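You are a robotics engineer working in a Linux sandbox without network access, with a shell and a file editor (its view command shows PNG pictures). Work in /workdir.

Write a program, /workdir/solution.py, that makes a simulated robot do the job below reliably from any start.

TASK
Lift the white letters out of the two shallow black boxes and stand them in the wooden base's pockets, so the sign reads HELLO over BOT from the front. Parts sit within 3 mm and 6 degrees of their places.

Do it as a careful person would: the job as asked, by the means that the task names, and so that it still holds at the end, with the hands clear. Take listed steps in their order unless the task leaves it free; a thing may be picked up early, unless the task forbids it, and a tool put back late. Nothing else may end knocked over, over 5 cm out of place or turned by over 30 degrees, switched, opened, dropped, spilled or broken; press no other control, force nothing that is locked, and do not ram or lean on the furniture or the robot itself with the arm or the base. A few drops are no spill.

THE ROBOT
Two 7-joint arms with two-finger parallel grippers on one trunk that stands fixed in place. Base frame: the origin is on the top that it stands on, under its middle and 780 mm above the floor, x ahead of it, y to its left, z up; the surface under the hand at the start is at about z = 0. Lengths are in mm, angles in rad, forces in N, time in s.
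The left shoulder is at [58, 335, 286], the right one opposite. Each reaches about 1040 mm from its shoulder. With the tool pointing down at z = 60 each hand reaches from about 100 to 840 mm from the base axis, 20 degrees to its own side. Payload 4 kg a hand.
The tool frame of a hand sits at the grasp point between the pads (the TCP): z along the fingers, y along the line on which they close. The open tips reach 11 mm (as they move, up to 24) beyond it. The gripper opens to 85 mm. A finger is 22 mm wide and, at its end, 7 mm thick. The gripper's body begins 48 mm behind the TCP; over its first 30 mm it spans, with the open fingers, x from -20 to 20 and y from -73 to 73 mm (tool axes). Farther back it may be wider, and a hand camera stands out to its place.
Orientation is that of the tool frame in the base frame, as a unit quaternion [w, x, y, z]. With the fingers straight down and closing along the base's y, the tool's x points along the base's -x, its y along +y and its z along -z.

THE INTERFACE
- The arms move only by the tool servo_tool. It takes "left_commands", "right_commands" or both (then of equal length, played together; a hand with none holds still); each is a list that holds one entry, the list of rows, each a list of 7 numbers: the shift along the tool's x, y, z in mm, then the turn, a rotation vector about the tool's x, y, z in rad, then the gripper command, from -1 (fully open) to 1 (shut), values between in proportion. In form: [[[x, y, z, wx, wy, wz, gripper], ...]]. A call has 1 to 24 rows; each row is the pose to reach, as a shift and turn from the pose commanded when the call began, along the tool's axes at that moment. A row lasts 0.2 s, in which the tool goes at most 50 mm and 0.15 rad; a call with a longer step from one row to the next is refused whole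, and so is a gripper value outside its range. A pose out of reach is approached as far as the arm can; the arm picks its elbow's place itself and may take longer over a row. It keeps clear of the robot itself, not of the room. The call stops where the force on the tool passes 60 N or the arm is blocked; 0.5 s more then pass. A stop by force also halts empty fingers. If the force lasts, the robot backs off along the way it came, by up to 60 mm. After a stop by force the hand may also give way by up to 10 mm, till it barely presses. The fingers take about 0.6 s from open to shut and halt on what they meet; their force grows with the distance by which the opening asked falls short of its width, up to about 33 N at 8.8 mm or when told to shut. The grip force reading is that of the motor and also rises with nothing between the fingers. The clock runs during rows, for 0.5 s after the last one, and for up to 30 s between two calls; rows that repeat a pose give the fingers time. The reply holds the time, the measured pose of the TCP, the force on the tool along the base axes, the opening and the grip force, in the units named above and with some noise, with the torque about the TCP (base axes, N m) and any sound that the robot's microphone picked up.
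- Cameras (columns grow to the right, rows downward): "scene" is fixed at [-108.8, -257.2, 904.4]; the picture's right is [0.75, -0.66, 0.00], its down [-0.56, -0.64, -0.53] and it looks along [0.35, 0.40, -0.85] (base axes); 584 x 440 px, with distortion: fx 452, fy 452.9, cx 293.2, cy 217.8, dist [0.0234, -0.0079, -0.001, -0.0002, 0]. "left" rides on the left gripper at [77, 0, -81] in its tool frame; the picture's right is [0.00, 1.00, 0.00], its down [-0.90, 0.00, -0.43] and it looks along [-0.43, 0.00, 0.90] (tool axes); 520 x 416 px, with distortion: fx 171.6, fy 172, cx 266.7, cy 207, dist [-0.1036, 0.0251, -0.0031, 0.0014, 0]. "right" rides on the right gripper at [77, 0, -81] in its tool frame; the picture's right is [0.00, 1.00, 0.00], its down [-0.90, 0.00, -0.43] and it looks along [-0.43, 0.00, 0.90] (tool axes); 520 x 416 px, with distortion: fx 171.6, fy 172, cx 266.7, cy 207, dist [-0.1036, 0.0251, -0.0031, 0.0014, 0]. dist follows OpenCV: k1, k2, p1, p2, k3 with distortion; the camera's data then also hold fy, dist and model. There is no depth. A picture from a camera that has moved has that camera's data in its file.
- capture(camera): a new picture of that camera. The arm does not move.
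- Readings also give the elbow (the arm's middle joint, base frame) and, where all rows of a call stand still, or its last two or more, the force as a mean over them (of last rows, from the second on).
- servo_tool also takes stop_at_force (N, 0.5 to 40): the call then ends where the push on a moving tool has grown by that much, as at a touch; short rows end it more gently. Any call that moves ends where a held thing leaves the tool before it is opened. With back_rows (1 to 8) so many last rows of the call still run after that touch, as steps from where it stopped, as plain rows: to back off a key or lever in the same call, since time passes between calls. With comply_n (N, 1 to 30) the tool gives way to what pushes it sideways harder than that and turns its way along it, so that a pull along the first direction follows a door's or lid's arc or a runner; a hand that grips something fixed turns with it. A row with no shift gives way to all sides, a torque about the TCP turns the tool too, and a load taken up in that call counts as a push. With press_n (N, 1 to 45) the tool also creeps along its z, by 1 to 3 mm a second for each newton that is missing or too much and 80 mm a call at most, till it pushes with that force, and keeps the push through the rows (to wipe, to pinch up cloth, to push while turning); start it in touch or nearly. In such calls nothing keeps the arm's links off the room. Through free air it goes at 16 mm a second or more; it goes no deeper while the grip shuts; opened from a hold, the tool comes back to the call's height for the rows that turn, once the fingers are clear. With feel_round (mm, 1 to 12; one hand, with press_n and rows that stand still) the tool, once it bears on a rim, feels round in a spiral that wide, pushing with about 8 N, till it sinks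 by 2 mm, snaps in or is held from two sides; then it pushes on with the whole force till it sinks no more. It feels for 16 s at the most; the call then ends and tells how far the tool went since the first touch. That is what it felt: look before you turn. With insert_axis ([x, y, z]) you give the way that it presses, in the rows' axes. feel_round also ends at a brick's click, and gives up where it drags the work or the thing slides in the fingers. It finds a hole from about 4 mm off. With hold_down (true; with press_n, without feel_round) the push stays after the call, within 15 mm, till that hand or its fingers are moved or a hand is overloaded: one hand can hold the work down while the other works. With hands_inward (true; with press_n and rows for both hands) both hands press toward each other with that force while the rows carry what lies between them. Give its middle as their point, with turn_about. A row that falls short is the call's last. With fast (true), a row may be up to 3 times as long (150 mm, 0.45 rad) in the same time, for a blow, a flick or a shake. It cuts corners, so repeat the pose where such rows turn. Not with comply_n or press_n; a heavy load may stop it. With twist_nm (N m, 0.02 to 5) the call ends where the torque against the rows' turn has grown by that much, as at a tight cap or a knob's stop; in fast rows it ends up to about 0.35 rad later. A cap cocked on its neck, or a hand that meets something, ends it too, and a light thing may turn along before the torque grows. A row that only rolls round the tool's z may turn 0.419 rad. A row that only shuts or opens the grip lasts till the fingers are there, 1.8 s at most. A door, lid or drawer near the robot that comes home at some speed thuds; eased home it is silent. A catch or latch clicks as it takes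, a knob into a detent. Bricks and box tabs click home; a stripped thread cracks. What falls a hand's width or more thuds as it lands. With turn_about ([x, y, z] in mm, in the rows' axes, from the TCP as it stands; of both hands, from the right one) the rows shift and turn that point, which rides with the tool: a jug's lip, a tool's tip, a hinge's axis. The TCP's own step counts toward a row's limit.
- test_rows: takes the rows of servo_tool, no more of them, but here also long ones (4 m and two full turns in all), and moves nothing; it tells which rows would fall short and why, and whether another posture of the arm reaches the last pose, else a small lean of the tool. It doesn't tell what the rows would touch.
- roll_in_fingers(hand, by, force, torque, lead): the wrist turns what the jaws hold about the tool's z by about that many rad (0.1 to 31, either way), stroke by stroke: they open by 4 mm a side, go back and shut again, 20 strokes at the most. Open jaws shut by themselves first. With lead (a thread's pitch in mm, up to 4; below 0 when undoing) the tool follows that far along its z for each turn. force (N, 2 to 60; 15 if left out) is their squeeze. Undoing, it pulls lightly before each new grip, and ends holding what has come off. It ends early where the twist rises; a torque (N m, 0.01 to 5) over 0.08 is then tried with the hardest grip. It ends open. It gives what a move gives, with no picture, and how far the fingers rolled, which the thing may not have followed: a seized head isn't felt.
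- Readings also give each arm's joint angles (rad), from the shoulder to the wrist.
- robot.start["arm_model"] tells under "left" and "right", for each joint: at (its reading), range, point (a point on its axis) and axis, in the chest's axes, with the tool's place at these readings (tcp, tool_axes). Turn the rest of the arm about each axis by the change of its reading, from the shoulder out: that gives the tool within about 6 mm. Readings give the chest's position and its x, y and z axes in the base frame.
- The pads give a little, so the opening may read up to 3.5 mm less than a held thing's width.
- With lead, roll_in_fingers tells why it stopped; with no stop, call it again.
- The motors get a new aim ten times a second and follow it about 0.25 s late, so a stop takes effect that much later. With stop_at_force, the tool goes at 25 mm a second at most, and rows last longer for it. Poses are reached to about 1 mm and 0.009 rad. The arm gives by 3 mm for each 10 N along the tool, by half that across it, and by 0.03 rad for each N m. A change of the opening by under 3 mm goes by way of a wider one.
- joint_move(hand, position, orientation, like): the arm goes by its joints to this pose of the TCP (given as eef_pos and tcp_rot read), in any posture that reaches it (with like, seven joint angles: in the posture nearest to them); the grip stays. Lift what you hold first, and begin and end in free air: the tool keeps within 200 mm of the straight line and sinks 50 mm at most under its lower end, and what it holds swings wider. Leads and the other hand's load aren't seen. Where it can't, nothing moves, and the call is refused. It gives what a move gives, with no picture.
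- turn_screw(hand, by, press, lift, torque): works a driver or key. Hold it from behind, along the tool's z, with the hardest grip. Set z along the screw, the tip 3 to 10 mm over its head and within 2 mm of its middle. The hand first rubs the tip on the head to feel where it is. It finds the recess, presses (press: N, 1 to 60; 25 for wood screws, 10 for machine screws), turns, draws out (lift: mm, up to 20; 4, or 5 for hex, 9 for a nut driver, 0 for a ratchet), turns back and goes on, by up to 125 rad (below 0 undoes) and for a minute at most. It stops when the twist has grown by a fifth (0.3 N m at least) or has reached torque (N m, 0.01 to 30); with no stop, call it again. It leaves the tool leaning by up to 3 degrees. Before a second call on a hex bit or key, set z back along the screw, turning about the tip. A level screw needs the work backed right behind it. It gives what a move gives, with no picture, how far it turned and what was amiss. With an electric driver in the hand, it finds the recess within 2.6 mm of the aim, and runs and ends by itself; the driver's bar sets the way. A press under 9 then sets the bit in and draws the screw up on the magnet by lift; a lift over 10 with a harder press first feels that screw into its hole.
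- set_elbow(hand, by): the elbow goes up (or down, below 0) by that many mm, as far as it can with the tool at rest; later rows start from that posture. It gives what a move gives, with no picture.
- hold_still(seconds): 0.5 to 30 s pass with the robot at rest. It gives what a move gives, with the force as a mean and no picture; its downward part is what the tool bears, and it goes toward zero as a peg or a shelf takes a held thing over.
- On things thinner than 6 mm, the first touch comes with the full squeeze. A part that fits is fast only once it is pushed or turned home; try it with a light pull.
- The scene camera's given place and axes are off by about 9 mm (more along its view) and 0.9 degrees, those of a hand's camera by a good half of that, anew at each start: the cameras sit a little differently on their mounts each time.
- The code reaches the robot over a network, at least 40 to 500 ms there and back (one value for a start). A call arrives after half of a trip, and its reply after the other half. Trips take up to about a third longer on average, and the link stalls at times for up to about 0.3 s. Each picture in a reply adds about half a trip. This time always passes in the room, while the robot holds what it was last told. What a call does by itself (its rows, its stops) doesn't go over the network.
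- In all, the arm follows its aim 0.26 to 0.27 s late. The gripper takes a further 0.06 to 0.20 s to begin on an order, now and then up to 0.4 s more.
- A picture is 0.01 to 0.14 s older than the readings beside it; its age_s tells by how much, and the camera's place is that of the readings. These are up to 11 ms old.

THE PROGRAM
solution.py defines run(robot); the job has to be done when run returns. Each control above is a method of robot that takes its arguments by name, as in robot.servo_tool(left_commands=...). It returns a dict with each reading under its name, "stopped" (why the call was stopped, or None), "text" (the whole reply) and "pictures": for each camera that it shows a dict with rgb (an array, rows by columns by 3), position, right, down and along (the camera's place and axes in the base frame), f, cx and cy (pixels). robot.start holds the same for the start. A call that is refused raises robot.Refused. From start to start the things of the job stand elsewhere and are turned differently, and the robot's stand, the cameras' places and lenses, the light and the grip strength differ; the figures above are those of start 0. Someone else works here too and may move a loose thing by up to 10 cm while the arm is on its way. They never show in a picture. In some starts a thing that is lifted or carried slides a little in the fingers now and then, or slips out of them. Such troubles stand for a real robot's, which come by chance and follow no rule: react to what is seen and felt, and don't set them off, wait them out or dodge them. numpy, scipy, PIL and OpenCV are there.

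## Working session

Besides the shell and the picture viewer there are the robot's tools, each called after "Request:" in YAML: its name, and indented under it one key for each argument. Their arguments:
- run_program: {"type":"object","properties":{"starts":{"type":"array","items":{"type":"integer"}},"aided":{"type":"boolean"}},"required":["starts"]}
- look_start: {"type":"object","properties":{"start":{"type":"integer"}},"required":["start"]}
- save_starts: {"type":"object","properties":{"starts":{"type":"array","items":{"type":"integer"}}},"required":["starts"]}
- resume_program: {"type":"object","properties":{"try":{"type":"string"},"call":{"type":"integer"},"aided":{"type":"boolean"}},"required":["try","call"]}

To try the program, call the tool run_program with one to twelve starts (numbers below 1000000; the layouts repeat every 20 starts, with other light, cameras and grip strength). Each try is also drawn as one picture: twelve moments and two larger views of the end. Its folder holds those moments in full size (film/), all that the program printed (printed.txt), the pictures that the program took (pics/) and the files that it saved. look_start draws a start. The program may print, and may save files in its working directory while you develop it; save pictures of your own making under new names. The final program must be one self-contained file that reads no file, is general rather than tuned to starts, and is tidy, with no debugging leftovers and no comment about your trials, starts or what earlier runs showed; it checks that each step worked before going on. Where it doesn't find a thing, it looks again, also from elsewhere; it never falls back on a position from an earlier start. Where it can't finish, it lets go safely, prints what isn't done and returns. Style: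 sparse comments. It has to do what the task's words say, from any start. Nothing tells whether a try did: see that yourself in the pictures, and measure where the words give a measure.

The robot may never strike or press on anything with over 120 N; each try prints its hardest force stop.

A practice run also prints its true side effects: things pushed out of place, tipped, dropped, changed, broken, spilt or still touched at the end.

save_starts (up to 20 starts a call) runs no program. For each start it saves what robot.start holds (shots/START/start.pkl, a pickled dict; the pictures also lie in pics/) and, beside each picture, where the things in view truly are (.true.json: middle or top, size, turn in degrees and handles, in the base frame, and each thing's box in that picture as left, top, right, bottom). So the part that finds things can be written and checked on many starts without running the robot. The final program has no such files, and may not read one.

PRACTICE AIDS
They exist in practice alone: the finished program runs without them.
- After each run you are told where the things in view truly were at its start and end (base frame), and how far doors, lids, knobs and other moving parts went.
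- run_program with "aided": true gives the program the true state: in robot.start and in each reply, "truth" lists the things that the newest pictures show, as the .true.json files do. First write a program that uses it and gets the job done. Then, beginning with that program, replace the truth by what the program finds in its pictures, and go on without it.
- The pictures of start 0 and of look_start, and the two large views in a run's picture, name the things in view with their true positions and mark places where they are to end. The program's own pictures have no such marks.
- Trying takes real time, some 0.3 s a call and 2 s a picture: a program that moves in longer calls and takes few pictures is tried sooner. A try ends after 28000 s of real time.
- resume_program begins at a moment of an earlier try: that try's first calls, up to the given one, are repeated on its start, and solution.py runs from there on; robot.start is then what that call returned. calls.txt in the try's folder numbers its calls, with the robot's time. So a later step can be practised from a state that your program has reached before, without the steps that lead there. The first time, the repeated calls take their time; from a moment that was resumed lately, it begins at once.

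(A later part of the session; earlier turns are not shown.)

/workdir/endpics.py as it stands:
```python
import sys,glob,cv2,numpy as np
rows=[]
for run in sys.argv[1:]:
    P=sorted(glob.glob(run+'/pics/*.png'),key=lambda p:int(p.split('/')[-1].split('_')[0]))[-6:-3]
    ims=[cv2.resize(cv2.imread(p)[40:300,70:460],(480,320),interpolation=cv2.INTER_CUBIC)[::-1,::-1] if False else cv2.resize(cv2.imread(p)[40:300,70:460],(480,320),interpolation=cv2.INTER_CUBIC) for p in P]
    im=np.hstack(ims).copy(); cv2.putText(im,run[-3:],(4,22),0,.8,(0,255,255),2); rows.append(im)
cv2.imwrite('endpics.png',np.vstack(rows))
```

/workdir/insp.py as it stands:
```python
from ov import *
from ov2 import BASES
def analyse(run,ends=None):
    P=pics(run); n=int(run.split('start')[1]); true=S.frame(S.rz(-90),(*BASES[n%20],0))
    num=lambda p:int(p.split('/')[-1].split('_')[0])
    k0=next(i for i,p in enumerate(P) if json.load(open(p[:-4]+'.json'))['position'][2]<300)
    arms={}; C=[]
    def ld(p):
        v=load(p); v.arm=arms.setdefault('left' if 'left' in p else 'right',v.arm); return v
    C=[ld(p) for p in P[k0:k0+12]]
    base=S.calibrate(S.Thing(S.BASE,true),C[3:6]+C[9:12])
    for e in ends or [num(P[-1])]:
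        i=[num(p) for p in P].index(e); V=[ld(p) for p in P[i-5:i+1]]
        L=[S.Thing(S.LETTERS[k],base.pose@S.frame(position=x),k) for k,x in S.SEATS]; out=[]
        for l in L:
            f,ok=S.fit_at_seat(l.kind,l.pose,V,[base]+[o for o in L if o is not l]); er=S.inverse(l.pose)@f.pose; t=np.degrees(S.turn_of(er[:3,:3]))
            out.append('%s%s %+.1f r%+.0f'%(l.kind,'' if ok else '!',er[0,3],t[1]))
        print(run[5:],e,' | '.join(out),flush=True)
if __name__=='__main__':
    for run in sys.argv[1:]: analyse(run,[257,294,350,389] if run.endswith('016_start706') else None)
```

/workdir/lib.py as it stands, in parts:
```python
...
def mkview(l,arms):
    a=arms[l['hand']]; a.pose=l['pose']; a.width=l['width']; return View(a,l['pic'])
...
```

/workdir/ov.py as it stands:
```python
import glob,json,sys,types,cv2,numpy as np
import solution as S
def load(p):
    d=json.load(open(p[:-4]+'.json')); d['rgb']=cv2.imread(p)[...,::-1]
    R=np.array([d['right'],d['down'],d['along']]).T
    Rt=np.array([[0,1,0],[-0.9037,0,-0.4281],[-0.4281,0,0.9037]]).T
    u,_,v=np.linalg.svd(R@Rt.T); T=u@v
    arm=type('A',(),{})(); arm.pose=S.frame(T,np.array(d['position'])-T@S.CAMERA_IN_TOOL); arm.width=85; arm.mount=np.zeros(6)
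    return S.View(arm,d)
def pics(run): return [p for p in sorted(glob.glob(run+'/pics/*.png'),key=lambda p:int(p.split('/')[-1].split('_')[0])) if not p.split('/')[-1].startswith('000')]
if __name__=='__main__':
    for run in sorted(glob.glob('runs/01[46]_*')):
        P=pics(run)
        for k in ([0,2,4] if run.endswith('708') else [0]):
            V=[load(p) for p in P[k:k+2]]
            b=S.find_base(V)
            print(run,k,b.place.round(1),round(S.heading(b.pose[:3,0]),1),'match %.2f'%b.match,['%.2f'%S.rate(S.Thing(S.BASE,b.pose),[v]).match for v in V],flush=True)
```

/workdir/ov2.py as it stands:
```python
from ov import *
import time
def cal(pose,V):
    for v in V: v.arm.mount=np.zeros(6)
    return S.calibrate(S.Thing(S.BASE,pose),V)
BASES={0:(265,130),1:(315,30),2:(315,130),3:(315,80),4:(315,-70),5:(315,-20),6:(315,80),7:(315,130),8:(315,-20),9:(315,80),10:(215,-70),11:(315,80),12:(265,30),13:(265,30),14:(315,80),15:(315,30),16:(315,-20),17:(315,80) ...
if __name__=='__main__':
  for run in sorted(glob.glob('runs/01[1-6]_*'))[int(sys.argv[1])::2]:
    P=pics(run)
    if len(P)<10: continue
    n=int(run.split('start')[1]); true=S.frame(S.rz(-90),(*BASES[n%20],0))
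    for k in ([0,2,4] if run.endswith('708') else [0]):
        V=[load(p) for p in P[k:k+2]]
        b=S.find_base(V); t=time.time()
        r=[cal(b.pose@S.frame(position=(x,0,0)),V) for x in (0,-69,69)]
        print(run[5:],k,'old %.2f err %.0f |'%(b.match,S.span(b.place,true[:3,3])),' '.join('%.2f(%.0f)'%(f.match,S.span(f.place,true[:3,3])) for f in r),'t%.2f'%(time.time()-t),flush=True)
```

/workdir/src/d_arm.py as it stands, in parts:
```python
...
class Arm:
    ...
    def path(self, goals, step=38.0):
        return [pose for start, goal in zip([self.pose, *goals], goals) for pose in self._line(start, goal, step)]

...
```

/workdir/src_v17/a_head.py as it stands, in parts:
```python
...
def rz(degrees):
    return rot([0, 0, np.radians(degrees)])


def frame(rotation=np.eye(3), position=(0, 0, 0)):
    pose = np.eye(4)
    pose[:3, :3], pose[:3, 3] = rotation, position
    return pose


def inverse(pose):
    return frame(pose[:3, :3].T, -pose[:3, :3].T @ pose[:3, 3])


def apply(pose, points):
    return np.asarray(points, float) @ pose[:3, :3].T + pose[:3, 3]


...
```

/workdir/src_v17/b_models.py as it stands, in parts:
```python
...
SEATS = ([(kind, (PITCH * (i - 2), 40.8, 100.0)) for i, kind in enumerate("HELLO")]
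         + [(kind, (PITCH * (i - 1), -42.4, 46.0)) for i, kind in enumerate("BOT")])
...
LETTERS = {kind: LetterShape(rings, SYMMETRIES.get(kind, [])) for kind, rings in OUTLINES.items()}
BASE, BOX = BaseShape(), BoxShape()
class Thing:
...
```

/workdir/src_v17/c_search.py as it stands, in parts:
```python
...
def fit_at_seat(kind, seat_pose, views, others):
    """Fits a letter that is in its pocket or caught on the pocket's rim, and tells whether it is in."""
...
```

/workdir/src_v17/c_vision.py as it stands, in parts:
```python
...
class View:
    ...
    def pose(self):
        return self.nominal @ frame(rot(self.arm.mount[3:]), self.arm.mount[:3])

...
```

```bash
cd /workdir && cat > insp2.py <<'E'
from insp import *
for run in sys.argv[1:]:
    P=pics(run)
    if len(P)<20: continue
    z=[json.load(open(p[:-4]+'.json'))['position'][2] for p in P]
    ends=[int(P[i+5].split('/')[-1].split('_')[0]) for i in range(14,len(P)-5) if all(abs(z[i+k]-235)<4 for k in range(3)) and all(abs(z[i+k]-245)<4 for k in range(3,6))]
    analyse(run,ends)
E
(python insp2.py runs/017_* > o0.txt 2>&1 & python insp2.py runs/024_* > o1.txt 2>&1; wait); cat o0.txt o1.txt | cut -c1-170; python endpics.py runs/024_start719 runs/024_start1024 runs/024_start1010 runs/024_start1039
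```

```text
017_start710 242 H -1.0 r+0 | E +0.3 r+0 | L -0.6 r-0 | L +0.8 r-0 | O -0.4 r-3 | B +0.2 r+1 | O +1.5 r-0 | T +1.0 r-0
017_start711 261 H -1.0 r-0 | E -0.3 r+0 | L +0.8 r-0 | L -0.1 r-1 | O +0.9 r-1 | B -1.2 r+0 | O +0.0 r-2 | T -0.3 r-0
017_start712 266 H -0.6 r+1 | E -0.8 r+1 | L +0.0 r-0 | L +1.1 r-0 | O -0.3 r+2 | B -1.4 r+0 | O -1.2 r+1 | T -0.4 r-0
017_start713 266 H -0.9 r+0 | E +0.3 r+0 | L +0.2 r-1 | L +0.3 r-1 | O -0.0 r-1 | B -1.1 r+0 | O -0.8 r+0 | T -0.1 r-1
017_start714 250 H -0.7 r+1 | E -0.7 r+0 | L +0.8 r-0 | L -0.2 r-1 | O -1.6 r+1 | B +0.4 r+0 | O -0.7 r-1 | T -0.2 r-0
017_start715 253 H +0.3 r+0 | E +0.4 r+0 | L +0.6 r-0 | L +0.8 r-1 | O -0.7 r-1 | B +1.0 r+0 | O +0.5 r-2 | T +0.7 r-1
017_start716 254 H -0.1 r+0 | E +0.4 r+0 | L +0.9 r-0 | L -0.6 r-0 | O +1.1 r-0 | B -0.7 r+1 | O -0.9 r+1 | T +0.5 r-1
017_start717 258 H -0.9 r+0 | E -0.3 r+0 | L +0.4 r+0 | L +0.1 r-1 | O -0.9 r-1 | B +0.2 r-0 | O +0.2 r-1 | T +0.9 r-1
017_start718 262 H -1.2 r+0 | E +0.4 r+0 | L +0.9 r-0 | L -0.3 r-1 | O -2.7 r-1 | B -0.2 r-0 | O +0.2 r-1 | T +0.6 r-1
017_start718 298 H -1.0 r+0 | E +0.4 r+0 | L +1.0 r-1 | L -0.2 r-1 | O +0.2 r-3 | B -0.2 r+0 | O +0.2 r-2 | T +0.5 r-0
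024_start1003 254 H +0.2 r+0 | E +0.1 r+0 | L +0.7 r-0 | L -0.4 r-1 | O +2.6 r-2 | B -0.5 r+0 | O -1.0 r-1 | T -0.7 r-0
024_start1003 286 H -0.0 r+0 | E -0.1 r+0 | L +0.6 r-1 | L -0.5 r-1 | O +1.5 r-2 | B -0.8 r+0 | O -1.2 r+0 | T -0.8 r+0
024_start1010 284 H +0.3 r+0 | E +0.4 r+0 | L +0.3 r-0 | L +0.7 r-0 | O -0.7 r-3 | B -1.4 r+0 | O +1.4 r-1 | T -0.5 r-1
024_start1016 265 H -0.7 r+0 | E -0.2 r+0 | L +0.3 r-0 | L -0.8 r-1 | O +0.8 r-1 | B -0.9 r+0 | O -0.5 r+1 | T +0.3 r-0
024_start1024 285 H +0.1 r-0 | E +0.1 r+0 | L -0.3 r-1 | L +0.7 r-1 | O -0.4 r-1 | B -0.0 r+1 | O -1.2 r-0 | T -0.7 r-1
024_start1039 261 H -0.1 r+0 | E +0.1 r+0 | L -1.0 r-1 | L +0.4 r-1 | O +0.1 r-0 | B -0.2 r-0 | O +3.3 r-1 | T -0.6 r-0
024_start1039 298 H -0.2 r-0 | E +0.2 r+0 | L -0.9 r-0 | L +0.5 r-1 | O +0.2 r-2 | B -0.2 r-0 | O -0.8 r-0 | T -0.5 r-0
024_start1086 263 H +0.1 r+1 | E -0.1 r+1 | L +0.9 r-0 | L -0.4 r-0 | O +1.3 r-2 | B +0.3 r+1 | O -0.8 r+1 | T -0.6 r-0
024_start1087 253 H -0.4 r+1 | E +0.1 r+0 | L -0.0 r-0 | L +0.4 r-0 | O -0.2 r-1 | B +0.3 r-0 | O +1.4 r-2 | T +0.3 r-1
024_start719 271 H +0.0 r-0 | E -0.6 r-0 | L -0.0 r-1 | L -0.4 r-0 | O -0.3 r-0 | B +1.9 r+0 | O +1.0 r+2 | T +1.6 r-1
024_start719 308 H -0.2 r-0 | E -0.7 r+1 | L -0.3 r-0 | L -0.5 r-1 | O -0.2 r-1 | B -1.1 r+1 | O +1.1 r+2 | T +1.6 r-1
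024_start719 344 H +0.3 r-1 | E -0.2 r-0 | L +0.1 r-1 | L -0.5 r-1 | O -0.5 r+0 | B -1.2 r+1 | O +0.8 r+1 | T -0.3 r-0
```

View /workdir/endpics.png

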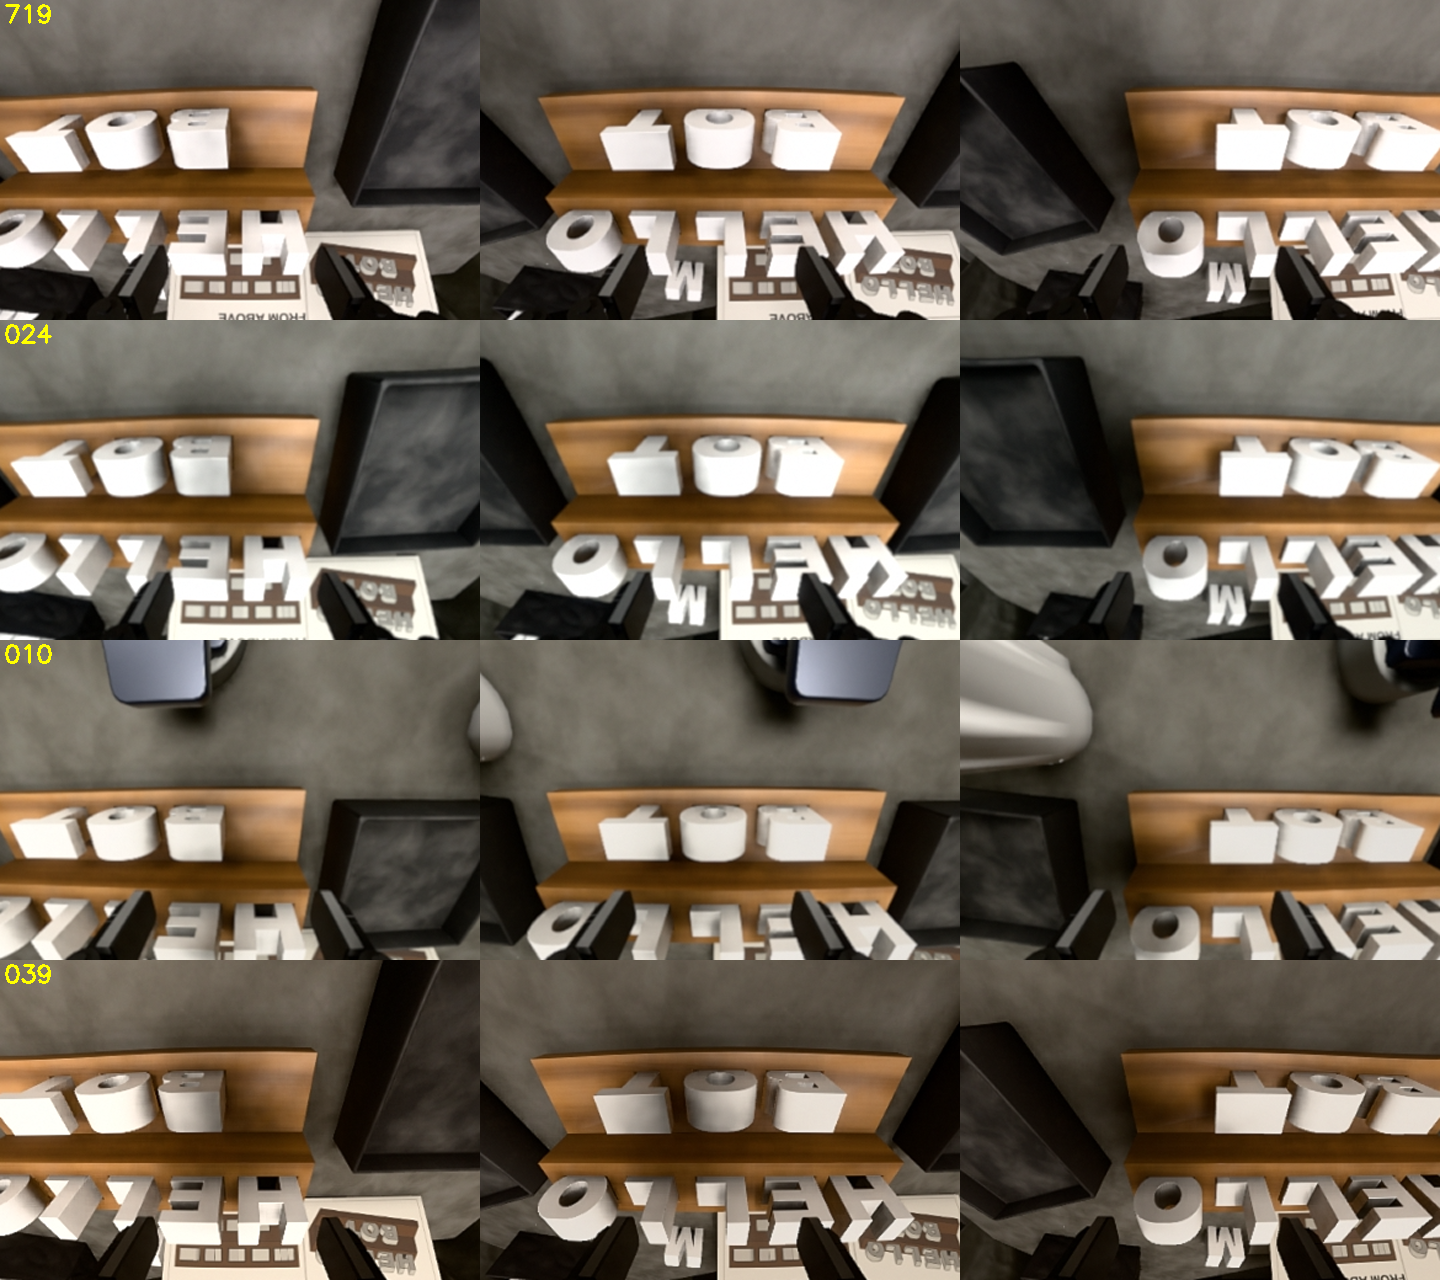

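```bash
cd /workdir && cp solution.py solution_v24.py && rm -rf src_v24 && cp -r src src_v24 && md5sum solution.py runs/024_start719/solution.py && awk 'length>120' solution.py | wc -l
```

```text
3578242825fe506447df8aa89abdc369  solution.py
3578242825fe506447df8aa89abdc369  runs/024_start719/solution.py
0
```

Request:
run_program:
  starts: [820,821,822,823,824,825,826,827,828,829]

```text
start 820: the program ran to its end; ended at 531 s after 226 calls; force stops 0; side effects: none; picture: runs/025_start820/film.png
truly, at the start (base frame, mm): letter h middle [282.0, -226.0, 66.0], turned 164.0 degrees; letter e middle [193.0, 532.0, 66.0], turned -80.0 degrees; letter l middle [208.0, -139.0, 66.0], turned -106.0 degrees; letter l middle [295.0, 436.0, 66.0], turned 6.0 degrees; letter o middle [214.0, 428.0, 66.0], turned -82.0 degrees; letter b middle [187.0, -222.0, 66.0], turned -103.0 degrees; letter o middle [287.0, -159.0, 66.0], turned -16.0 degrees; letter t middle [288.0, 521.0, 66.0], turned -88.0 degrees; sign leaflet middle [500.0, 335.0, 133.0], turned -90.0 degrees; letter r middle [591.0, -154.0, 72.0], turned -101.0 degrees; letter a middle [590.0, -214.0, 72.0], turned -11.0 degrees; stepped sign base middle [265.0, 130.0, 39.0], turned -90.0 degrees; capital letter s middle [642.0, -168.0, 72.0], turned -105.0 degrees; letter m middle [511.0, 62.0, 30.0], turned -98.0 degrees; letter w middle [609.0, -284.0, 72.0], turned -101.0 degrees; small letter s middle [653.0, -230.0, 64.0], turned -14.0 degrees
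truly, at the end (base frame, mm): letter h middle [305.0, 269.0, 100.0], turned -90.0 degrees; letter e middle [305.0, 198.0, 100.0], turned -90.0 degrees; letter l middle [306.0, 130.0, 100.0], turned -90.0 degrees; letter l middle [306.0, 60.0, 100.0], turned -90.0 degrees; letter o middle [223.0, 131.0, 46.0], turned 90.0 degrees; letter b middle [222.0, 199.0, 46.0], turned -90.0 degrees; letter o middle [305.0, -7.0, 100.0], turned 90.0 degrees; letter t middle [223.0, 60.0, 46.0], turned 90.0 degrees; shallow letter box middle [251.0, 475.0, 33.0], turned -85.0 degrees
The sign reads HELLO over BOT.

start 821: the program ran to its end; ended at 592 s after 248 calls; force stops 0; side effects: none; picture: runs/025_start821/film.png
truly, at the start (base frame, mm): letter h middle [355.0, -346.0, 66.0], turned -105.0 degrees; letter e middle [201.0, 396.0, 66.0], turned 89.0 degrees; letter l middle [303.0, -239.0, 66.0], turned -109.0 degrees; letter l middle [282.0, 309.0, 66.0], turned 0.0 degrees; letter o middle [200.0, 310.0, 66.0], turned -88.0 degrees; letter b middle [282.0, -308.0, 66.0], turned 174.0 degrees; letter o middle [381.0, -263.0, 66.0], turned -19.0 degrees; letter t middle [270.0, 411.0, 66.0], turned -121.0 degrees; letter m middle [561.0, -38.0, 30.0], turned -98.0 degrees; sign leaflet middle [550.0, 235.0, 133.0], turned -90.0 degrees; shallow letter box middle [329.0, -292.0, 33.0], turned -107.0 degrees; stepped sign base middle [315.0, 30.0, 39.0], turned -90.0 degrees; letter a middle [640.0, -314.0, 72.0], turned -11.0 degrees; letter w middle [659.0, -384.0, 72.0], turned -101.0 degrees; letter r middle [641.0, -254.0, 72.0], turned -101.0 degrees; letter box middle [666.0, -333.0, 47.0], turned -102.0 degrees
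truly, at the end (base frame, mm): letter h middle [356.0, 168.0, 100.0], turned -91.0 degrees; letter e middle [356.0, 98.0, 100.0], turned -90.0 degrees; letter l middle [355.0, -38.0, 100.0], turned -90.0 degrees; letter l middle [356.0, 30.0, 100.0], turned -91.0 degrees; letter o middle [355.0, -108.0, 100.0], turned 90.0 degrees; letter b middle [273.0, 100.0, 46.0], turned -90.0 degrees; letter o middle [273.0, 32.0, 46.0], turned 90.0 degrees; letter t middle [272.0, -38.0, 46.0], turned 90.0 degrees; shallow letter box middle [242.0, 353.0, 33.0], turned -91.0 degrees
The sign reads HELLO over BOT.

start 822: the program ran to its end; ended at 540 s after 225 calls; force stops 0; side effects: none; picture: runs/025_start822/film.png
truly, at the start (base frame, mm): letter h middle [336.0, -222.0, 66.0], turned -78.0 degrees; letter e middle [283.0, 485.0, 66.0], turned 87.0 degrees; letter l middle [249.0, -156.0, 66.0], turned -62.0 degrees; letter l middle [360.0, 395.0, 66.0], turned -2.0 degrees; letter o middle [278.0, 399.0, 66.0], turned -90.0 degrees; letter b middle [255.0, -237.0, 66.0], turned -79.0 degrees; letter o middle [321.0, -138.0, 66.0], turned 8.0 degrees; letter t middle [379.0, 457.0, 66.0], turned 25.0 degrees; letter a middle [640.0, -214.0, 72.0], turned -11.0 degrees; letter r middle [641.0, -154.0, 72.0], turned -101.0 degrees; letter w middle [659.0, -284.0, 72.0], turned -101.0 degrees; capital letter s middle [692.0, -168.0, 72.0], turned -105.0 degrees; small letter s middle [703.0, -230.0, 64.0], turned -14.0 degrees; letter box middle [666.0, -233.0, 47.0], turned -102.0 degrees; stepped sign base middle [315.0, 130.0, 39.0], turned -90.0 degrees; sign leaflet middle [550.0, 335.0, 133.0], turned -90.0 degrees
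truly, at the end (base frame, mm): letter h middle [356.0, 268.0, 100.0], turned -91.0 degrees; letter e middle [355.0, 199.0, 100.0], turned -90.0 degrees; letter l middle [355.0, 61.0, 100.0], turned -90.0 degrees; letter l middle [355.0, 129.0, 100.0], turned -90.0 degrees; letter o middle [272.0, 131.0, 46.0], turned 90.0 degrees; letter b middle [271.0, 200.0, 46.0], turned -90.0 degrees; letter o middle [355.0, -7.0, 100.0], turned 90.0 degrees; letter t middle [272.0, 62.0, 46.0], turned -90.0 degrees; shallow letter box middle [321.0, 440.0, 33.0], turned -93.0 degrees
The sign reads HELLO over BOT.

start 823: the program ran to its end; ended at 683 s after 263 calls; force stops 0; side effects: none; picture: runs/025_start823/film.png
truly, at the start (base frame, mm): letter h middle [306.0, -326.0, 66.0], turned -157.0 degrees; letter e middle [243.0, 437.0, 66.0], turned 119.0 degrees; letter l middle [257.0, -214.0, 66.0], turned -116.0 degrees; letter l middle [356.0, 401.0, 66.0], turned 30.0 degrees; letter o middle [284.0, 361.0, 66.0], turned -58.0 degrees; letter b middle [222.0, -293.0, 66.0], turned -113.0 degrees; letter o middle [332.0, -248.0, 66.0], turned -26.0 degrees; letter t middle [323.0, 480.0, 66.0], turned 175.0 degrees; stepped sign base middle [315.0, 80.0, 39.0], turned -90.0 degrees; sign leaflet middle [550.0, 285.0, 133.0], turned -90.0 degrees; letter m middle [561.0, 12.0, 30.0], turned -98.0 degrees; letter a middle [640.0, -264.0, 72.0], turned -11.0 degrees; letter w middle [659.0, -334.0, 72.0], turned -101.0 degrees; letter r middle [641.0, -204.0, 72.0], turned -101.0 degrees; shallow letter box middle [276.0, -270.0, 33.0], turned -114.0 degrees; capital letter s middle [692.0, -218.0, 72.0], turned -105.0 degrees
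truly, at the end (base frame, mm): letter h middle [356.0, 218.0, 100.0], turned -91.0 degrees; letter e middle [356.0, 148.0, 100.0], turned -90.0 degrees; letter l middle [356.0, 11.0, 100.0], turned -90.0 degrees; letter l middle [355.0, 79.0, 100.0], turned -90.0 degrees; letter o middle [272.0, 80.0, 46.0], turned -90.0 degrees; letter b middle [273.0, 149.0, 46.0], turned -90.0 degrees; letter o middle [355.0, -58.0, 100.0], turned 90.0 degrees; letter t middle [272.0, 11.0, 46.0], turned 90.0 degrees; shallow letter box middle [299.0, 419.0, 33.0], turned -61.0 degrees
The sign reads HELLO over BOT.

start 824: the program ran to its end; ended at 750 s after 338 calls; force stops 0; side effects: none; picture: runs/025_start824/film.png
truly, at the start (base frame, mm): letter h middle [321.0, -427.0, 66.0], turned -87.0 degrees; letter e middle [229.0, 260.0, 66.0], turned 84.0 degrees; letter l middle [238.0, -342.0, 66.0], turned -91.0 degrees; letter l middle [315.0, 198.0, 66.0], turned -116.0 degrees; letter o middle [248.0, 190.0, 66.0], turned -83.0 degrees; letter b middle [235.0, -412.0, 66.0], turned 102.0 degrees; letter o middle [303.0, -334.0, 66.0], turned 20.0 degrees; letter t middle [324.0, 281.0, 66.0], turned -89.0 degrees; stepped sign base middle [315.0, -70.0, 39.0], turned -90.0 degrees; letter m middle [561.0, -138.0, 30.0], turned -98.0 degrees; sign leaflet middle [550.0, 135.0, 133.0], turned -90.0 degrees; letter w middle [659.0, -484.0, 72.0], turned -101.0 degrees; letter a middle [640.0, -414.0, 72.0], turned -11.0 degrees; shallow letter box middle [279.0, -384.0, 33.0], turned -89.0 degrees; letter r middle [641.0, -354.0, 72.0], turned -101.0 degrees; small letter s middle [703.0, -430.0, 64.0], turned -14.0 degrees
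truly, at the end (base frame, mm): letter h middle [356.0, 68.0, 100.0], turned 90.0 degrees; letter e middle [356.0, -1.0, 100.0], turned -90.0 degrees; letter l middle [355.0, -139.0, 100.0], turned -90.0 degrees; letter l middle [357.0, -70.0, 100.0], turned -90.0 degrees; letter o middle [272.0, -68.0, 46.0], turned -90.0 degrees; letter b middle [273.0, -1.0, 46.0], turned -90.0 degrees; letter o middle [355.0, -208.0, 100.0], turned 91.0 degrees; letter t middle [272.0, -140.0, 46.0], turned -90.0 degrees; shallow letter box middle [279.0, -384.0, 33.0], turned -89.0 degrees
Retrying: the O does not stand as it should
The sign reads HELLO over BOT.

start 825: the program ran to its end; ended at 764 s after 277 calls; force stops 0; side effects: none; picture: runs/025_start825/film.png
truly, at the start (base frame, mm): letter h middle [347.0, -403.0, 66.0], turned -81.0 degrees; letter e middle [265.0, 362.0, 66.0], turned 68.0 degrees; letter l middle [308.0, -300.0, 66.0], turned -112.0 degrees; letter l middle [308.0, 251.0, 66.0], turned -21.0 degrees; letter o middle [222.0, 273.0, 66.0], turned -43.0 degrees; letter b middle [279.0, -381.0, 66.0], turned -109.0 degrees; letter o middle [376.0, -310.0, 66.0], turned -155.0 degrees; letter t middle [341.0, 331.0, 66.0], turned -115.0 degrees; shallow letter box middle [332.0, -354.0, 33.0], turned -110.0 degrees; letter m middle [561.0, -88.0, 30.0], turned -98.0 degrees; stepped sign base middle [315.0, -20.0, 39.0], turned -90.0 degrees; letter w middle [659.0, -434.0, 72.0], turned -101.0 degrees; letter a middle [640.0, -364.0, 72.0], turned -11.0 degrees; sign leaflet middle [550.0, 185.0, 133.0], turned -90.0 degrees; letter r middle [641.0, -304.0, 72.0], turned -101.0 degrees; letter box middle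 [666.0, -383.0, 47.0], turned -102.0 degrees
truly, at the end (base frame, mm): letter h middle [355.0, 118.0, 100.0], turned 90.0 degrees; letter e middle [355.0, 48.0, 100.0], turned -90.0 degrees; letter l middle [355.0, -89.0, 100.0], turned -89.0 degrees; letter l middle [355.0, -21.0, 100.0], turned -90.0 degrees; letter o middle [272.0, -20.0, 46.0], turned -90.0 degrees; letter b middle [272.0, 49.0, 46.0], turned -90.0 degrees; letter o middle [356.0, -157.0, 100.0], turned -91.0 degrees; letter t middle [272.0, -89.0, 46.0], turned -91.0 degrees
Retrying: the T slipped out
The sign reads HELLO over BOT.

start 826: the program ran to its end; ended at 547 s after 228 calls; force stops 0; side effects: none; picture: runs/025_start826/film.png
truly, at the start (base frame, mm): letter h middle [302.0, -326.0, 66.0], turned -116.0 degrees; letter e middle [255.0, 470.0, 66.0], turned 82.0 degrees; letter l middle [269.0, -212.0, 66.0], turned -120.0 degrees; letter l middle [325.0, 374.0, 66.0], turned -7.0 degrees; letter o middle [243.0, 385.0, 66.0], turned -95.0 degrees; letter b middle [246.0, -289.0, 66.0], turned 160.0 degrees; letter o middle [341.0, -250.0, 66.0], turned -30.0 degrees; letter t middle [336.0, 459.0, 66.0], turned -101.0 degrees; shallow letter box middle [285.0, -269.0, 33.0], turned -118.0 degrees; letter w middle [659.0, -334.0, 72.0], turned -101.0 degrees; letter a middle [640.0, -264.0, 72.0], turned -11.0 degrees; letter m middle [561.0, 12.0, 30.0], turned -98.0 degrees; stepped sign base middle [315.0, 80.0, 39.0], turned -90.0 degrees; letter r middle [641.0, -204.0, 72.0], turned -101.0 degrees; sign leaflet middle [550.0, 285.0, 133.0], turned -90.0 degrees; letter box middle [666.0, -283.0, 47.0], turned -102.0 degrees
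truly, at the end (base frame, mm): letter h middle [357.0, 218.0, 100.0], turned -90.0 degrees; letter e middle [356.0, 150.0, 100.0], turned -90.0 degrees; letter l middle [356.0, 80.0, 100.0], turned -90.0 degrees; letter l middle [356.0, 10.0, 100.0], turned -90.0 degrees; letter o middle [272.0, 82.0, 46.0], turned 89.0 degrees; letter b middle [272.0, 149.0, 46.0], turned -90.0 degrees; letter o middle [355.0, -57.0, 100.0], turned 90.0 degrees; letter t middle [273.0, 12.0, 46.0], turned 90.0 degrees; shallow letter box middle [290.0, 422.0, 33.0], turned -98.0 degrees
The sign reads HELLO over BOT.

start 827: the program ran to its end; ended at 591 s after 231 calls; force stops 0; side effects: none; picture: runs/025_start827/film.png
truly, at the start (base frame, mm): letter h middle [369.0, -230.0, 66.0], turned 9.0 degrees; letter e middle [244.0, 507.0, 66.0], turned 114.0 degrees; letter l middle [284.0, -162.0, 66.0], turned -78.0 degrees; letter l middle [354.0, 462.0, 66.0], turned 25.0 degrees; letter o middle [279.0, 428.0, 66.0], turned -63.0 degrees; letter b middle [305.0, -245.0, 66.0], turned -75.0 degrees; letter o middle [363.0, -142.0, 66.0], turned 12.0 degrees; letter t middle [319.0, 540.0, 66.0], turned -69.0 degrees; stepped sign base middle [315.0, 130.0, 39.0], turned -90.0 degrees; sign leaflet middle [550.0, 335.0, 133.0], turned -90.0 degrees; shallow letter box middle [334.0, -194.0, 33.0], turned -76.0 degrees; letter a middle [640.0, -214.0, 72.0], turned -11.0 degrees; letter m middle [561.0, 62.0, 30.0], turned -98.0 degrees; letter r middle [641.0, -154.0, 72.0], turned -101.0 degrees; letter w middle [659.0, -284.0, 72.0], turned -101.0 degrees; capital letter s middle [692.0, -168.0, 72.0], turned -105.0 degrees
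truly, at the end (base frame, mm): letter h middle [357.0, 268.0, 100.0], turned 90.0 degrees; letter e middle [356.0, 199.0, 100.0], turned -91.0 degrees; letter l middle [355.0, 61.0, 100.0], turned -90.0 degrees; letter l middle [355.0, 129.0, 100.0], turned -91.0 degrees; letter o middle [273.0, 131.0, 46.0], turned 89.0 degrees; letter b middle [273.0, 200.0, 46.0], turned -90.0 degrees; letter o middle [355.0, -7.0, 100.0], turned 90.0 degrees; letter t middle [272.0, 62.0, 46.0], turned 89.0 degrees; shallow letter box middle [299.0, 484.0, 33.0], turned -66.0 degrees
The sign reads HELLO over BOT.

start 828: the program ran to its end; ended at 583 s after 245 calls; force stops 0; side effects: none; picture: runs/025_start828/film.png
truly, at the start (base frame, mm): letter h middle [344.0, -386.0, 66.0], turned -155.0 degrees; letter e middle [275.0, 349.0, 66.0], turned -53.0 degrees; letter l middle [262.0, -294.0, 66.0], turned 82.0 degrees; letter l middle [374.0, 278.0, 66.0], turned 3.0 degrees; letter o middle [292.0, 275.0, 66.0], turned -85.0 degrees; letter b middle [275.0, -395.0, 66.0], turned -91.0 degrees; letter o middle [360.0, -312.0, 66.0], turned -4.0 degrees; letter t middle [371.0, 364.0, 66.0], turned -91.0 degrees; letter w middle [659.0, -434.0, 72.0], turned -101.0 degrees; letter a middle [640.0, -364.0, 72.0], turned -11.0 degrees; small letter s middle [703.0, -380.0, 64.0], turned -14.0 degrees; letter r middle [641.0, -304.0, 72.0], turned -101.0 degrees; sign leaflet middle [550.0, 185.0, 133.0], turned -90.0 degrees; letter box middle [666.0, -383.0, 47.0], turned -102.0 degrees; stepped sign base middle [315.0, -20.0, 39.0], turned -90.0 degrees; capital letter s middle [692.0, -318.0, 72.0], turned -105.0 degrees
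truly, at the end (base frame, mm): letter h middle [356.0, 117.0, 100.0], turned -90.0 degrees; letter e middle [355.0, 49.0, 100.0], turned -90.0 degrees; letter l middle [355.0, -21.0, 100.0], turned -90.0 degrees; letter l middle [356.0, -89.0, 100.0], turned -91.0 degrees; letter o middle [272.0, -20.0, 46.0], turned -90.0 degrees; letter b middle [272.0, 49.0, 46.0], turned -90.0 degrees; letter o middle [356.0, -159.0, 100.0], turned 90.0 degrees; letter t middle [272.0, -89.0, 46.0], turned -90.0 degrees
The sign reads HELLO over BOT.

start 829: the program ran to its end; ended at 580 s after 246 calls; force stops 0; side effects: none; picture: runs/025_start829/film.png
truly, at the start (base frame, mm): letter h middle [362.0, -289.0, 66.0], turned -99.0 degrees; letter e middle [210.0, 425.0, 66.0], turned 98.0 degrees; letter l middle [298.0, -190.0, 66.0], turned -103.0 degrees; letter l middle [304.0, 352.0, 66.0], turned 9.0 degrees; letter o middle [222.0, 340.0, 66.0], turned -79.0 degrees; letter b middle [282.0, -274.0, 66.0], turned -100.0 degrees; letter o middle [378.0, -205.0, 66.0], turned -13.0 degrees; letter t middle [283.0, 422.0, 66.0], turned 25.0 degrees; letter a middle [640.0, -264.0, 72.0], turned -11.0 degrees; shallow letter box middle [330.0, -240.0, 33.0], turned -101.0 degrees; letter w middle [659.0, -334.0, 72.0], turned -101.0 degrees; letter r middle [641.0, -204.0, 72.0], turned -101.0 degrees; stepped sign base middle [315.0, 80.0, 39.0], turned -90.0 degrees; letter m middle [561.0, 12.0, 30.0], turned -98.0 degrees; sign leaflet middle [550.0, 285.0, 133.0], turned -90.0 degrees; capital letter s middle [692.0, -218.0, 72.0], turned -105.0 degrees
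truly, at the end (base frame, mm): letter h middle [356.0, 217.0, 100.0], turned -90.0 degrees; letter e middle [357.0, 149.0, 100.0], turned -90.0 degrees; letter l middle [356.0, 10.0, 100.0], turned -90.0 degrees; letter l middle [356.0, 80.0, 100.0], turned -91.0 degrees; letter o middle [273.0, 80.0, 46.0], turned -90.0 degrees; letter b middle [273.0, 147.0, 46.0], turned -90.0 degrees; letter o middle [356.0, -60.0, 100.0], turned 90.0 degrees; letter t middle [272.0, 12.0, 46.0], turned -90.0 degrees; shallow letter box middle [257.0, 389.0, 33.0], turned -82.0 degrees
The sign reads HELLO over BOT.
```

```bash
cd /workdir && md5sum solution.py solution_v24.py runs/025_start825/solution.py; (python insp2.py runs/025_start82[0-4] > o0.txt 2>&1 & python insp2.py runs/025_start82[5-9] > o1.txt 2>&1; wait); cat o0.txt o1.txt | cut -c5-170
```

```text
3578242825fe506447df8aa89abdc369  solution.py
3578242825fe506447df8aa89abdc369  solution_v24.py
3578242825fe506447df8aa89abdc369  runs/025_start825/solution.py
start820 255 H -1.2 r+0 | E +0.3 r+0 | L -0.2 r-0 | L +0.8 r-0 | O -0.7 r-2 | B -1.3 r+1 | O -1.9 r-1 | T +0.4 r-1
start821 279 H -0.1 r+0 | E +0.5 r+0 | L -0.5 r-0 | L -0.5 r-1 | O +0.6 r+1 | B -1.3 r-0 | O -1.5 r+0 | T -0.3 r-1
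start822 258 H -0.4 r-0 | E -0.6 r-0 | L +0.3 r-0 | L +0.2 r-1 | O -1.1 r-1 | B -1.8 r+1 | O -0.9 r+1 | T -0.4 r-1
start823 256 H -1.0 r-1 | E -0.5 r+0 | L +0.2 r-1 | L -0.4 r-1 | O +1.6 r-3 | B -0.3 r+0 | O -0.2 r+1 | T +0.0 r-1
start823 299 H -1.0 r-1 | E -0.2 r-0 | L +0.4 r-1 | L -0.2 r-1 | O +0.4 r-4 | B -0.2 r+0 | O -0.3 r+1 | T +0.1 r-1
start824 249 H -0.3 r+0 | E -0.7 r+0 | L +0.1 r-1 | L +0.5 r-1 | O +0.0 r-1 | B -0.7 r+0 | O! +0.5 r+6 | T +0.9 r-1
start824 301 H -0.5 r-0 | E -0.7 r+1 | L +0.1 r-1 | L +0.6 r-1 | O +0.2 r-2 | B -0.9 r+0 | O +2.9 r-4 | T +1.0 r-1
start824 340 H -0.4 r+0 | E -0.7 r+0 | L +0.1 r-1 | L +0.4 r-1 | O -0.0 r+0 | B -0.8 r+0 | O +2.4 r+1 | T +0.8 r-1
start824 374 H -0.5 r+0 | E -0.6 r+0 | L +0.1 r-0 | L +0.4 r-1 | O +0.1 r-1 | B -0.9 r+1 | O -1.8 r+1 | T +0.9 r-1
start825 311 H -0.5 r+0 | E +0.3 r+0 | L +0.9 r-1 | L +0.7 r-1 | O -0.9 r-0 | B -0.2 r+0 | O -0.2 r-1 | T -0.2 r-0
start826 259 H -0.7 r-0 | E -0.7 r-0 | L -0.1 r-0 | L +1.1 r-1 | O -0.9 r-2 | B -0.3 r+1 | O -1.7 r+1 | T -0.4 r-0
start827 266 H -0.4 r-0 | E -0.6 r-0 | L -0.1 r-0 | L -0.3 r-0 | O -0.6 r-1 | B -1.5 r+1 | O -0.6 r-0 | T -0.0 r-1
start828 241 H +0.2 r-0 | E +0.2 r+0 | L +0.8 r-1 | L +0.8 r-1 | O +1.1 r-1 | B -0.4 r+0 | O -2.1 r-1 | T +0.1 r-0
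start828 275 H +0.2 r-0 | E +0.2 r+0 | L +0.6 r-1 | L +0.6 r-1 | O +1.0 r+0 | B -0.5 r+1 | O -0.3 r-1 | T +0.0 r-0
start829 245 H +0.8 r+0 | E +0.3 r+0 | L +0.4 r-1 | L +1.0 r-0 | O +2.6 r-2 | B +2.0 r-0 | O +0.2 r-2 | T -0.2 r-1
```

View /workdir/runs/025_start825/film.png

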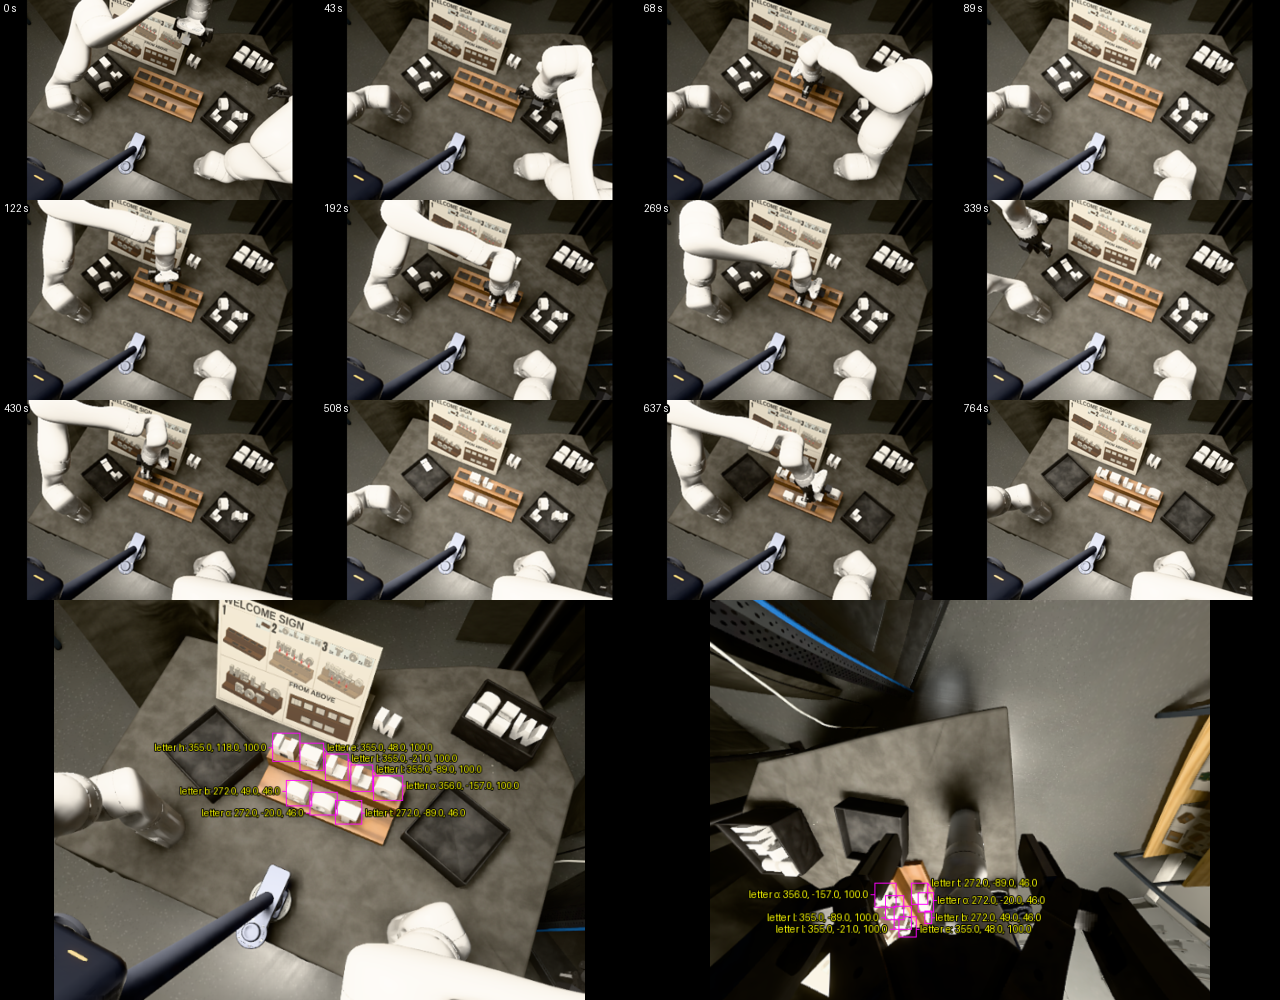

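```bash
cd /workdir && python insp.py runs/025_start829 && python - <<'E'
import json,cv2,numpy as np
from ov import pics
for run,sl in (('829',slice(-20,None)),('825',slice(14,32))):
    P=pics('runs/025_start'+run)
    print(run,'; '.join('%s %s'%(p.split('/')[-1][:-4],np.int32(json.load(open(p[:-4]+'.json'))['position'])) for p in P[sl]))
P=pics('runs/025_start825')[14:26]
ims=[]
for p in P:
    im=cv2.resize(cv2.imread(p)[60:340,100:430],(330,280)); cv2.putText(im,p.split('/')[-1][:-4],(4,20),0,.6,(0,255,255),2); ims.append(im)
cv2.imwrite('slip.png',np.vstack([np.hstack(ims[i:i+4]) for i in (0,4,8)]))
E
```

```text
025_start829 278 H +0.8 r-0 | E +0.3 r+0 | L +0.5 r-0 | L +1.0 r-0 | O +2.4 r-1 | B +2.1 r-0 | O +0.3 r-1 | T -0.3 r-1
829 228_left [357  45 165]; 231_left [359  44 222]; 233_left [195 191 234]; 235_left [196  77 233]; 237_left [194 -26 237]; 241_left [434 -29 246]; 243_left [436  78 245]; 245_left [433 191 246]; 248_left [ 354 -136  249]; 251_left [ 356 -135  194]; 254_left [ 357 -134  294]; 257_left [ 354 -132  231]; 260_left [ 356 -135  194]; 263_left [ 357 -135  249]; 265_left [197 191 234]; 267_left [195  83 230]; 270_left [195 -29 239]; 273_left [435 -31 244]; 276_left [435  78 245]; 278_left [437 190 247]
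825 063_left [371 401 216]; 065_left [370 400 162]; 069_left [369 401 261]; 079_left [362 -19 262]; 081_left [313 -69 261]; 083_left [270 -45 262]; 087_left [375 -55 261]; 089_left [ 320 -184  262]; 092_left [ 182 -153  262]; 096_left [ 276 -100  201]; 098_left [ 276 -100  155]; 101_left [ 276 -100  275]; 105_left [298 265 233]; 107_left [299 265 162]; 110_left [299 266 210]; 114_left [294 210 202]; 116_left [293 210 167]; 119_left [293 210 265]
```

View /workdir/slip.png

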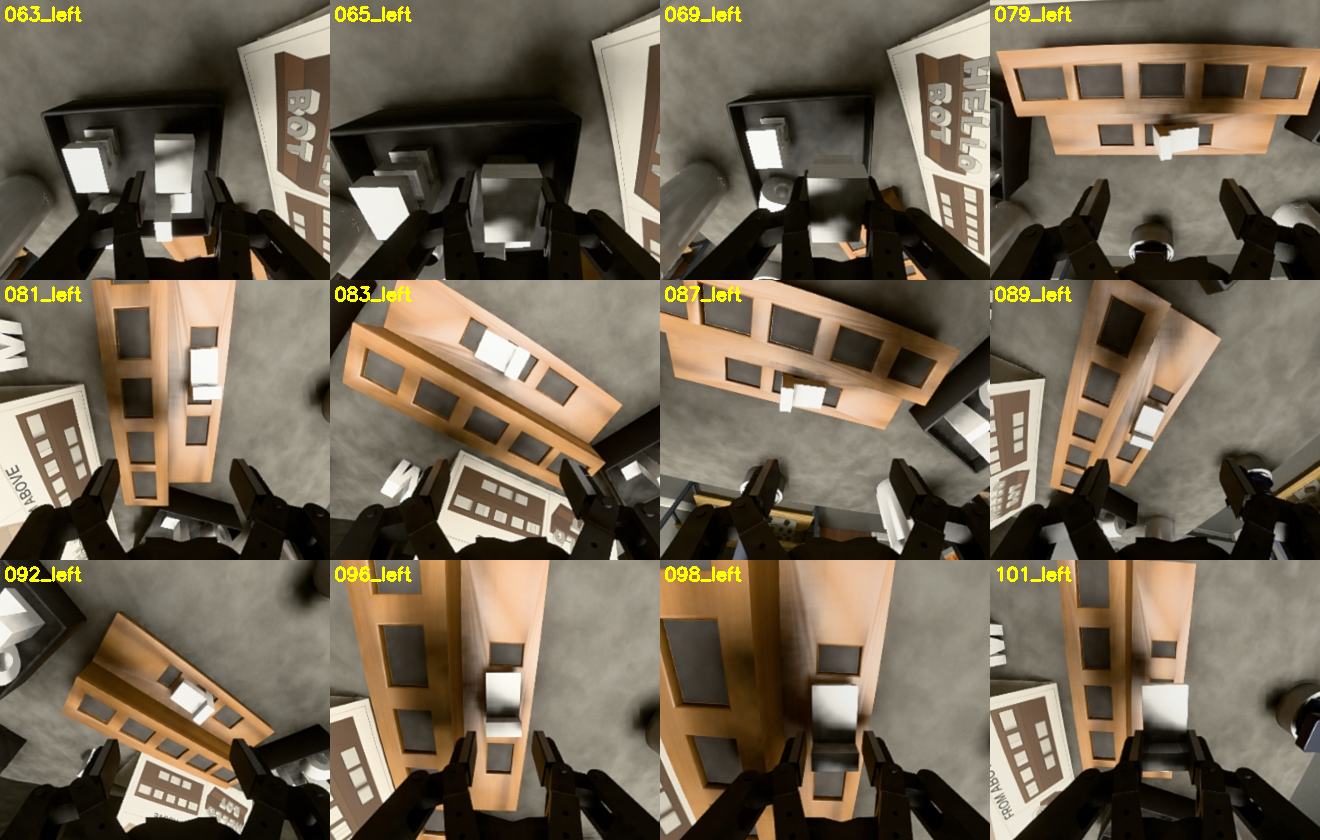

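```bash
cd /workdir && cat > med.py <<'E'
from lib import *
from ov2 import BASES
import os
rows=[]
for run in sorted(glob.glob('runs/01[0235]_*')):
    if not os.path.exists(run+'/log.pkl'): continue
    L,arms=load(run[5:]); n=int(run.split('start')[1])
    I=[l for l in L if 'inspect' in l['tag']]
    if len(I)<6: continue
    G=I[-6:]
    for h,m in G[0]['mounts'].items(): arms[h].mount=m
    V=[mkview(l,arms) for l in G]; base=Thing(BASE,G[0]['base'])
    tb=[t for l in L for t in l['truth'] or [] if t['name']=='stepped sign base'][-1]; tb=frame(rz(tb['yaw']),(*tb['centre'][:2],0))
    Ls=[Thing(LETTERS[k],base.pose@frame(position=x),k) for k,x in SEATS]
    T=[t for l in G for t in l['truth'] or [] if t['name'].startswith('letter ')]
    est,tru=[],[]
    for l,(k,x) in zip(Ls,SEATS):
        t=[t for t in T if np.linalg.norm(t['centre']-l.place)<6]
        f,ok=fit_at_seat(k,l.pose,V,[base]+[o for o in Ls if o is not l])
        if t and ok: est.append((inverse(l.pose)@f.pose)[0,3]); tru.append(apply(inverse(tb),t[0]['centre'])[0]-x[0])
    if len(est)<7: continue
    est,tru=np.array(est),np.array(tru); rows.append((est,tru))
for w in (0,0.5,1):
    r=np.concatenate([e-w*np.median(e)-t for e,t in rows]); print('median weight',w,'rms %.2f max %.2f'%(r.std(),np.abs(r).max()),len(r))
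print('medians',np.array([np.median(e) for e,t in rows]).round(1)); print('bias   ',np.array([np.mean(e-t) for e,t in rows]).round(1))
E
python med.py; python - <<'E'
import json,numpy as np
from ov import pics
for run in ('828','829'):
    P=pics('runs/025_start'+run); print(run,' '.join('%s%s'%(p.split('_')[-1][0],np.round(json.load(open(p[:-4]+'.json'))['position']).astype(int).tolist()) for p in P[2:26]).replace(', ',','))
E
grep -c . runs/025_start829/calls.txt; tail -32 runs/025_start829/calls.txt | awk '{printf "%s:%s ", $2,substr($4,1,5)}'
```

```text
median weight 0 rms 0.41 max 1.16 191
median weight 0.5 rms 0.40 max 0.97 191
median weight 1 rms 0.46 max 1.20 191
medians [-0.  -0.2 -0.1  0.  -0.3  0.5  0.6  0.1  0.2 -0.2 -0.5  0.   0.1 -0.2 -0.1 -0.4 -0.3  0.1  0.2 -1.  -0.1 -0.2 -0.4  0.3]
bias    [-0.3  0.  -0.  -0.4 -0.4  0.2  0.1 -0.4 -0.1 -0.1 -0.  -0.2 -0.2 -0.5 -0.  -0.4 -0.  -0.3  0.3 -0.5 -0.2 -0.3  0.1 -0. ]
828 r[331,-458,262] r[428,-358,262] r[347,-242,262] r[366,-20,263] r[318,29,262] r[274,4,262] l[355,425,262] l[441,313,262] l[346,210,263] l[367,-21,261] l[318,-70,263] l[274,-46,262] l[299,198,216] l[298,197,163] l[298,198,263] l[270,-98,180] l[271,-97,143] l[271,-97,199] l[369,286,216] l[369,285,162] l[369,285,262] l[273,-168,179] l[272,-167,143] l[273,-168,199]
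829 r[384,-338,262] r[436,-205,262] r[318,-131,262] r[371,80,263] r[322,130,263] r[279,105,262] l[255,495,266] l[372,415,263] l[312,286,262] l[374,79,262] l[321,30,262] l[280,56,262] l[363,456,217] l[362,458,163] l[360,456,262] l[274,-74,179] l[274,-75,142] l[273,-73,198] r[300,-195,218] r[297,-196,165] r[299,-194,266] r[277,228,184] r[273,226,146] r[274,227,199]
246
514.1:captu 516.4:servo 518.5:servo 518.7:captu 520.5:servo 522.0:servo 522.2:captu 525.3:servo 527.3:servo 527.5:captu 529.7:servo 531.6:servo 531.8:captu 537.2:servo 537.4:captu 539.5:servo 539.7:captu 541.9:servo 542.0:captu 547.6:servo 550.9:servo 551.1:captu 553.2:servo 554.4:servo 554.6:captu 556.7:servo 556.9:captu 568.5:servo 571.2:servo 573.9:joint 575.1:servo 580.2:servo 
```

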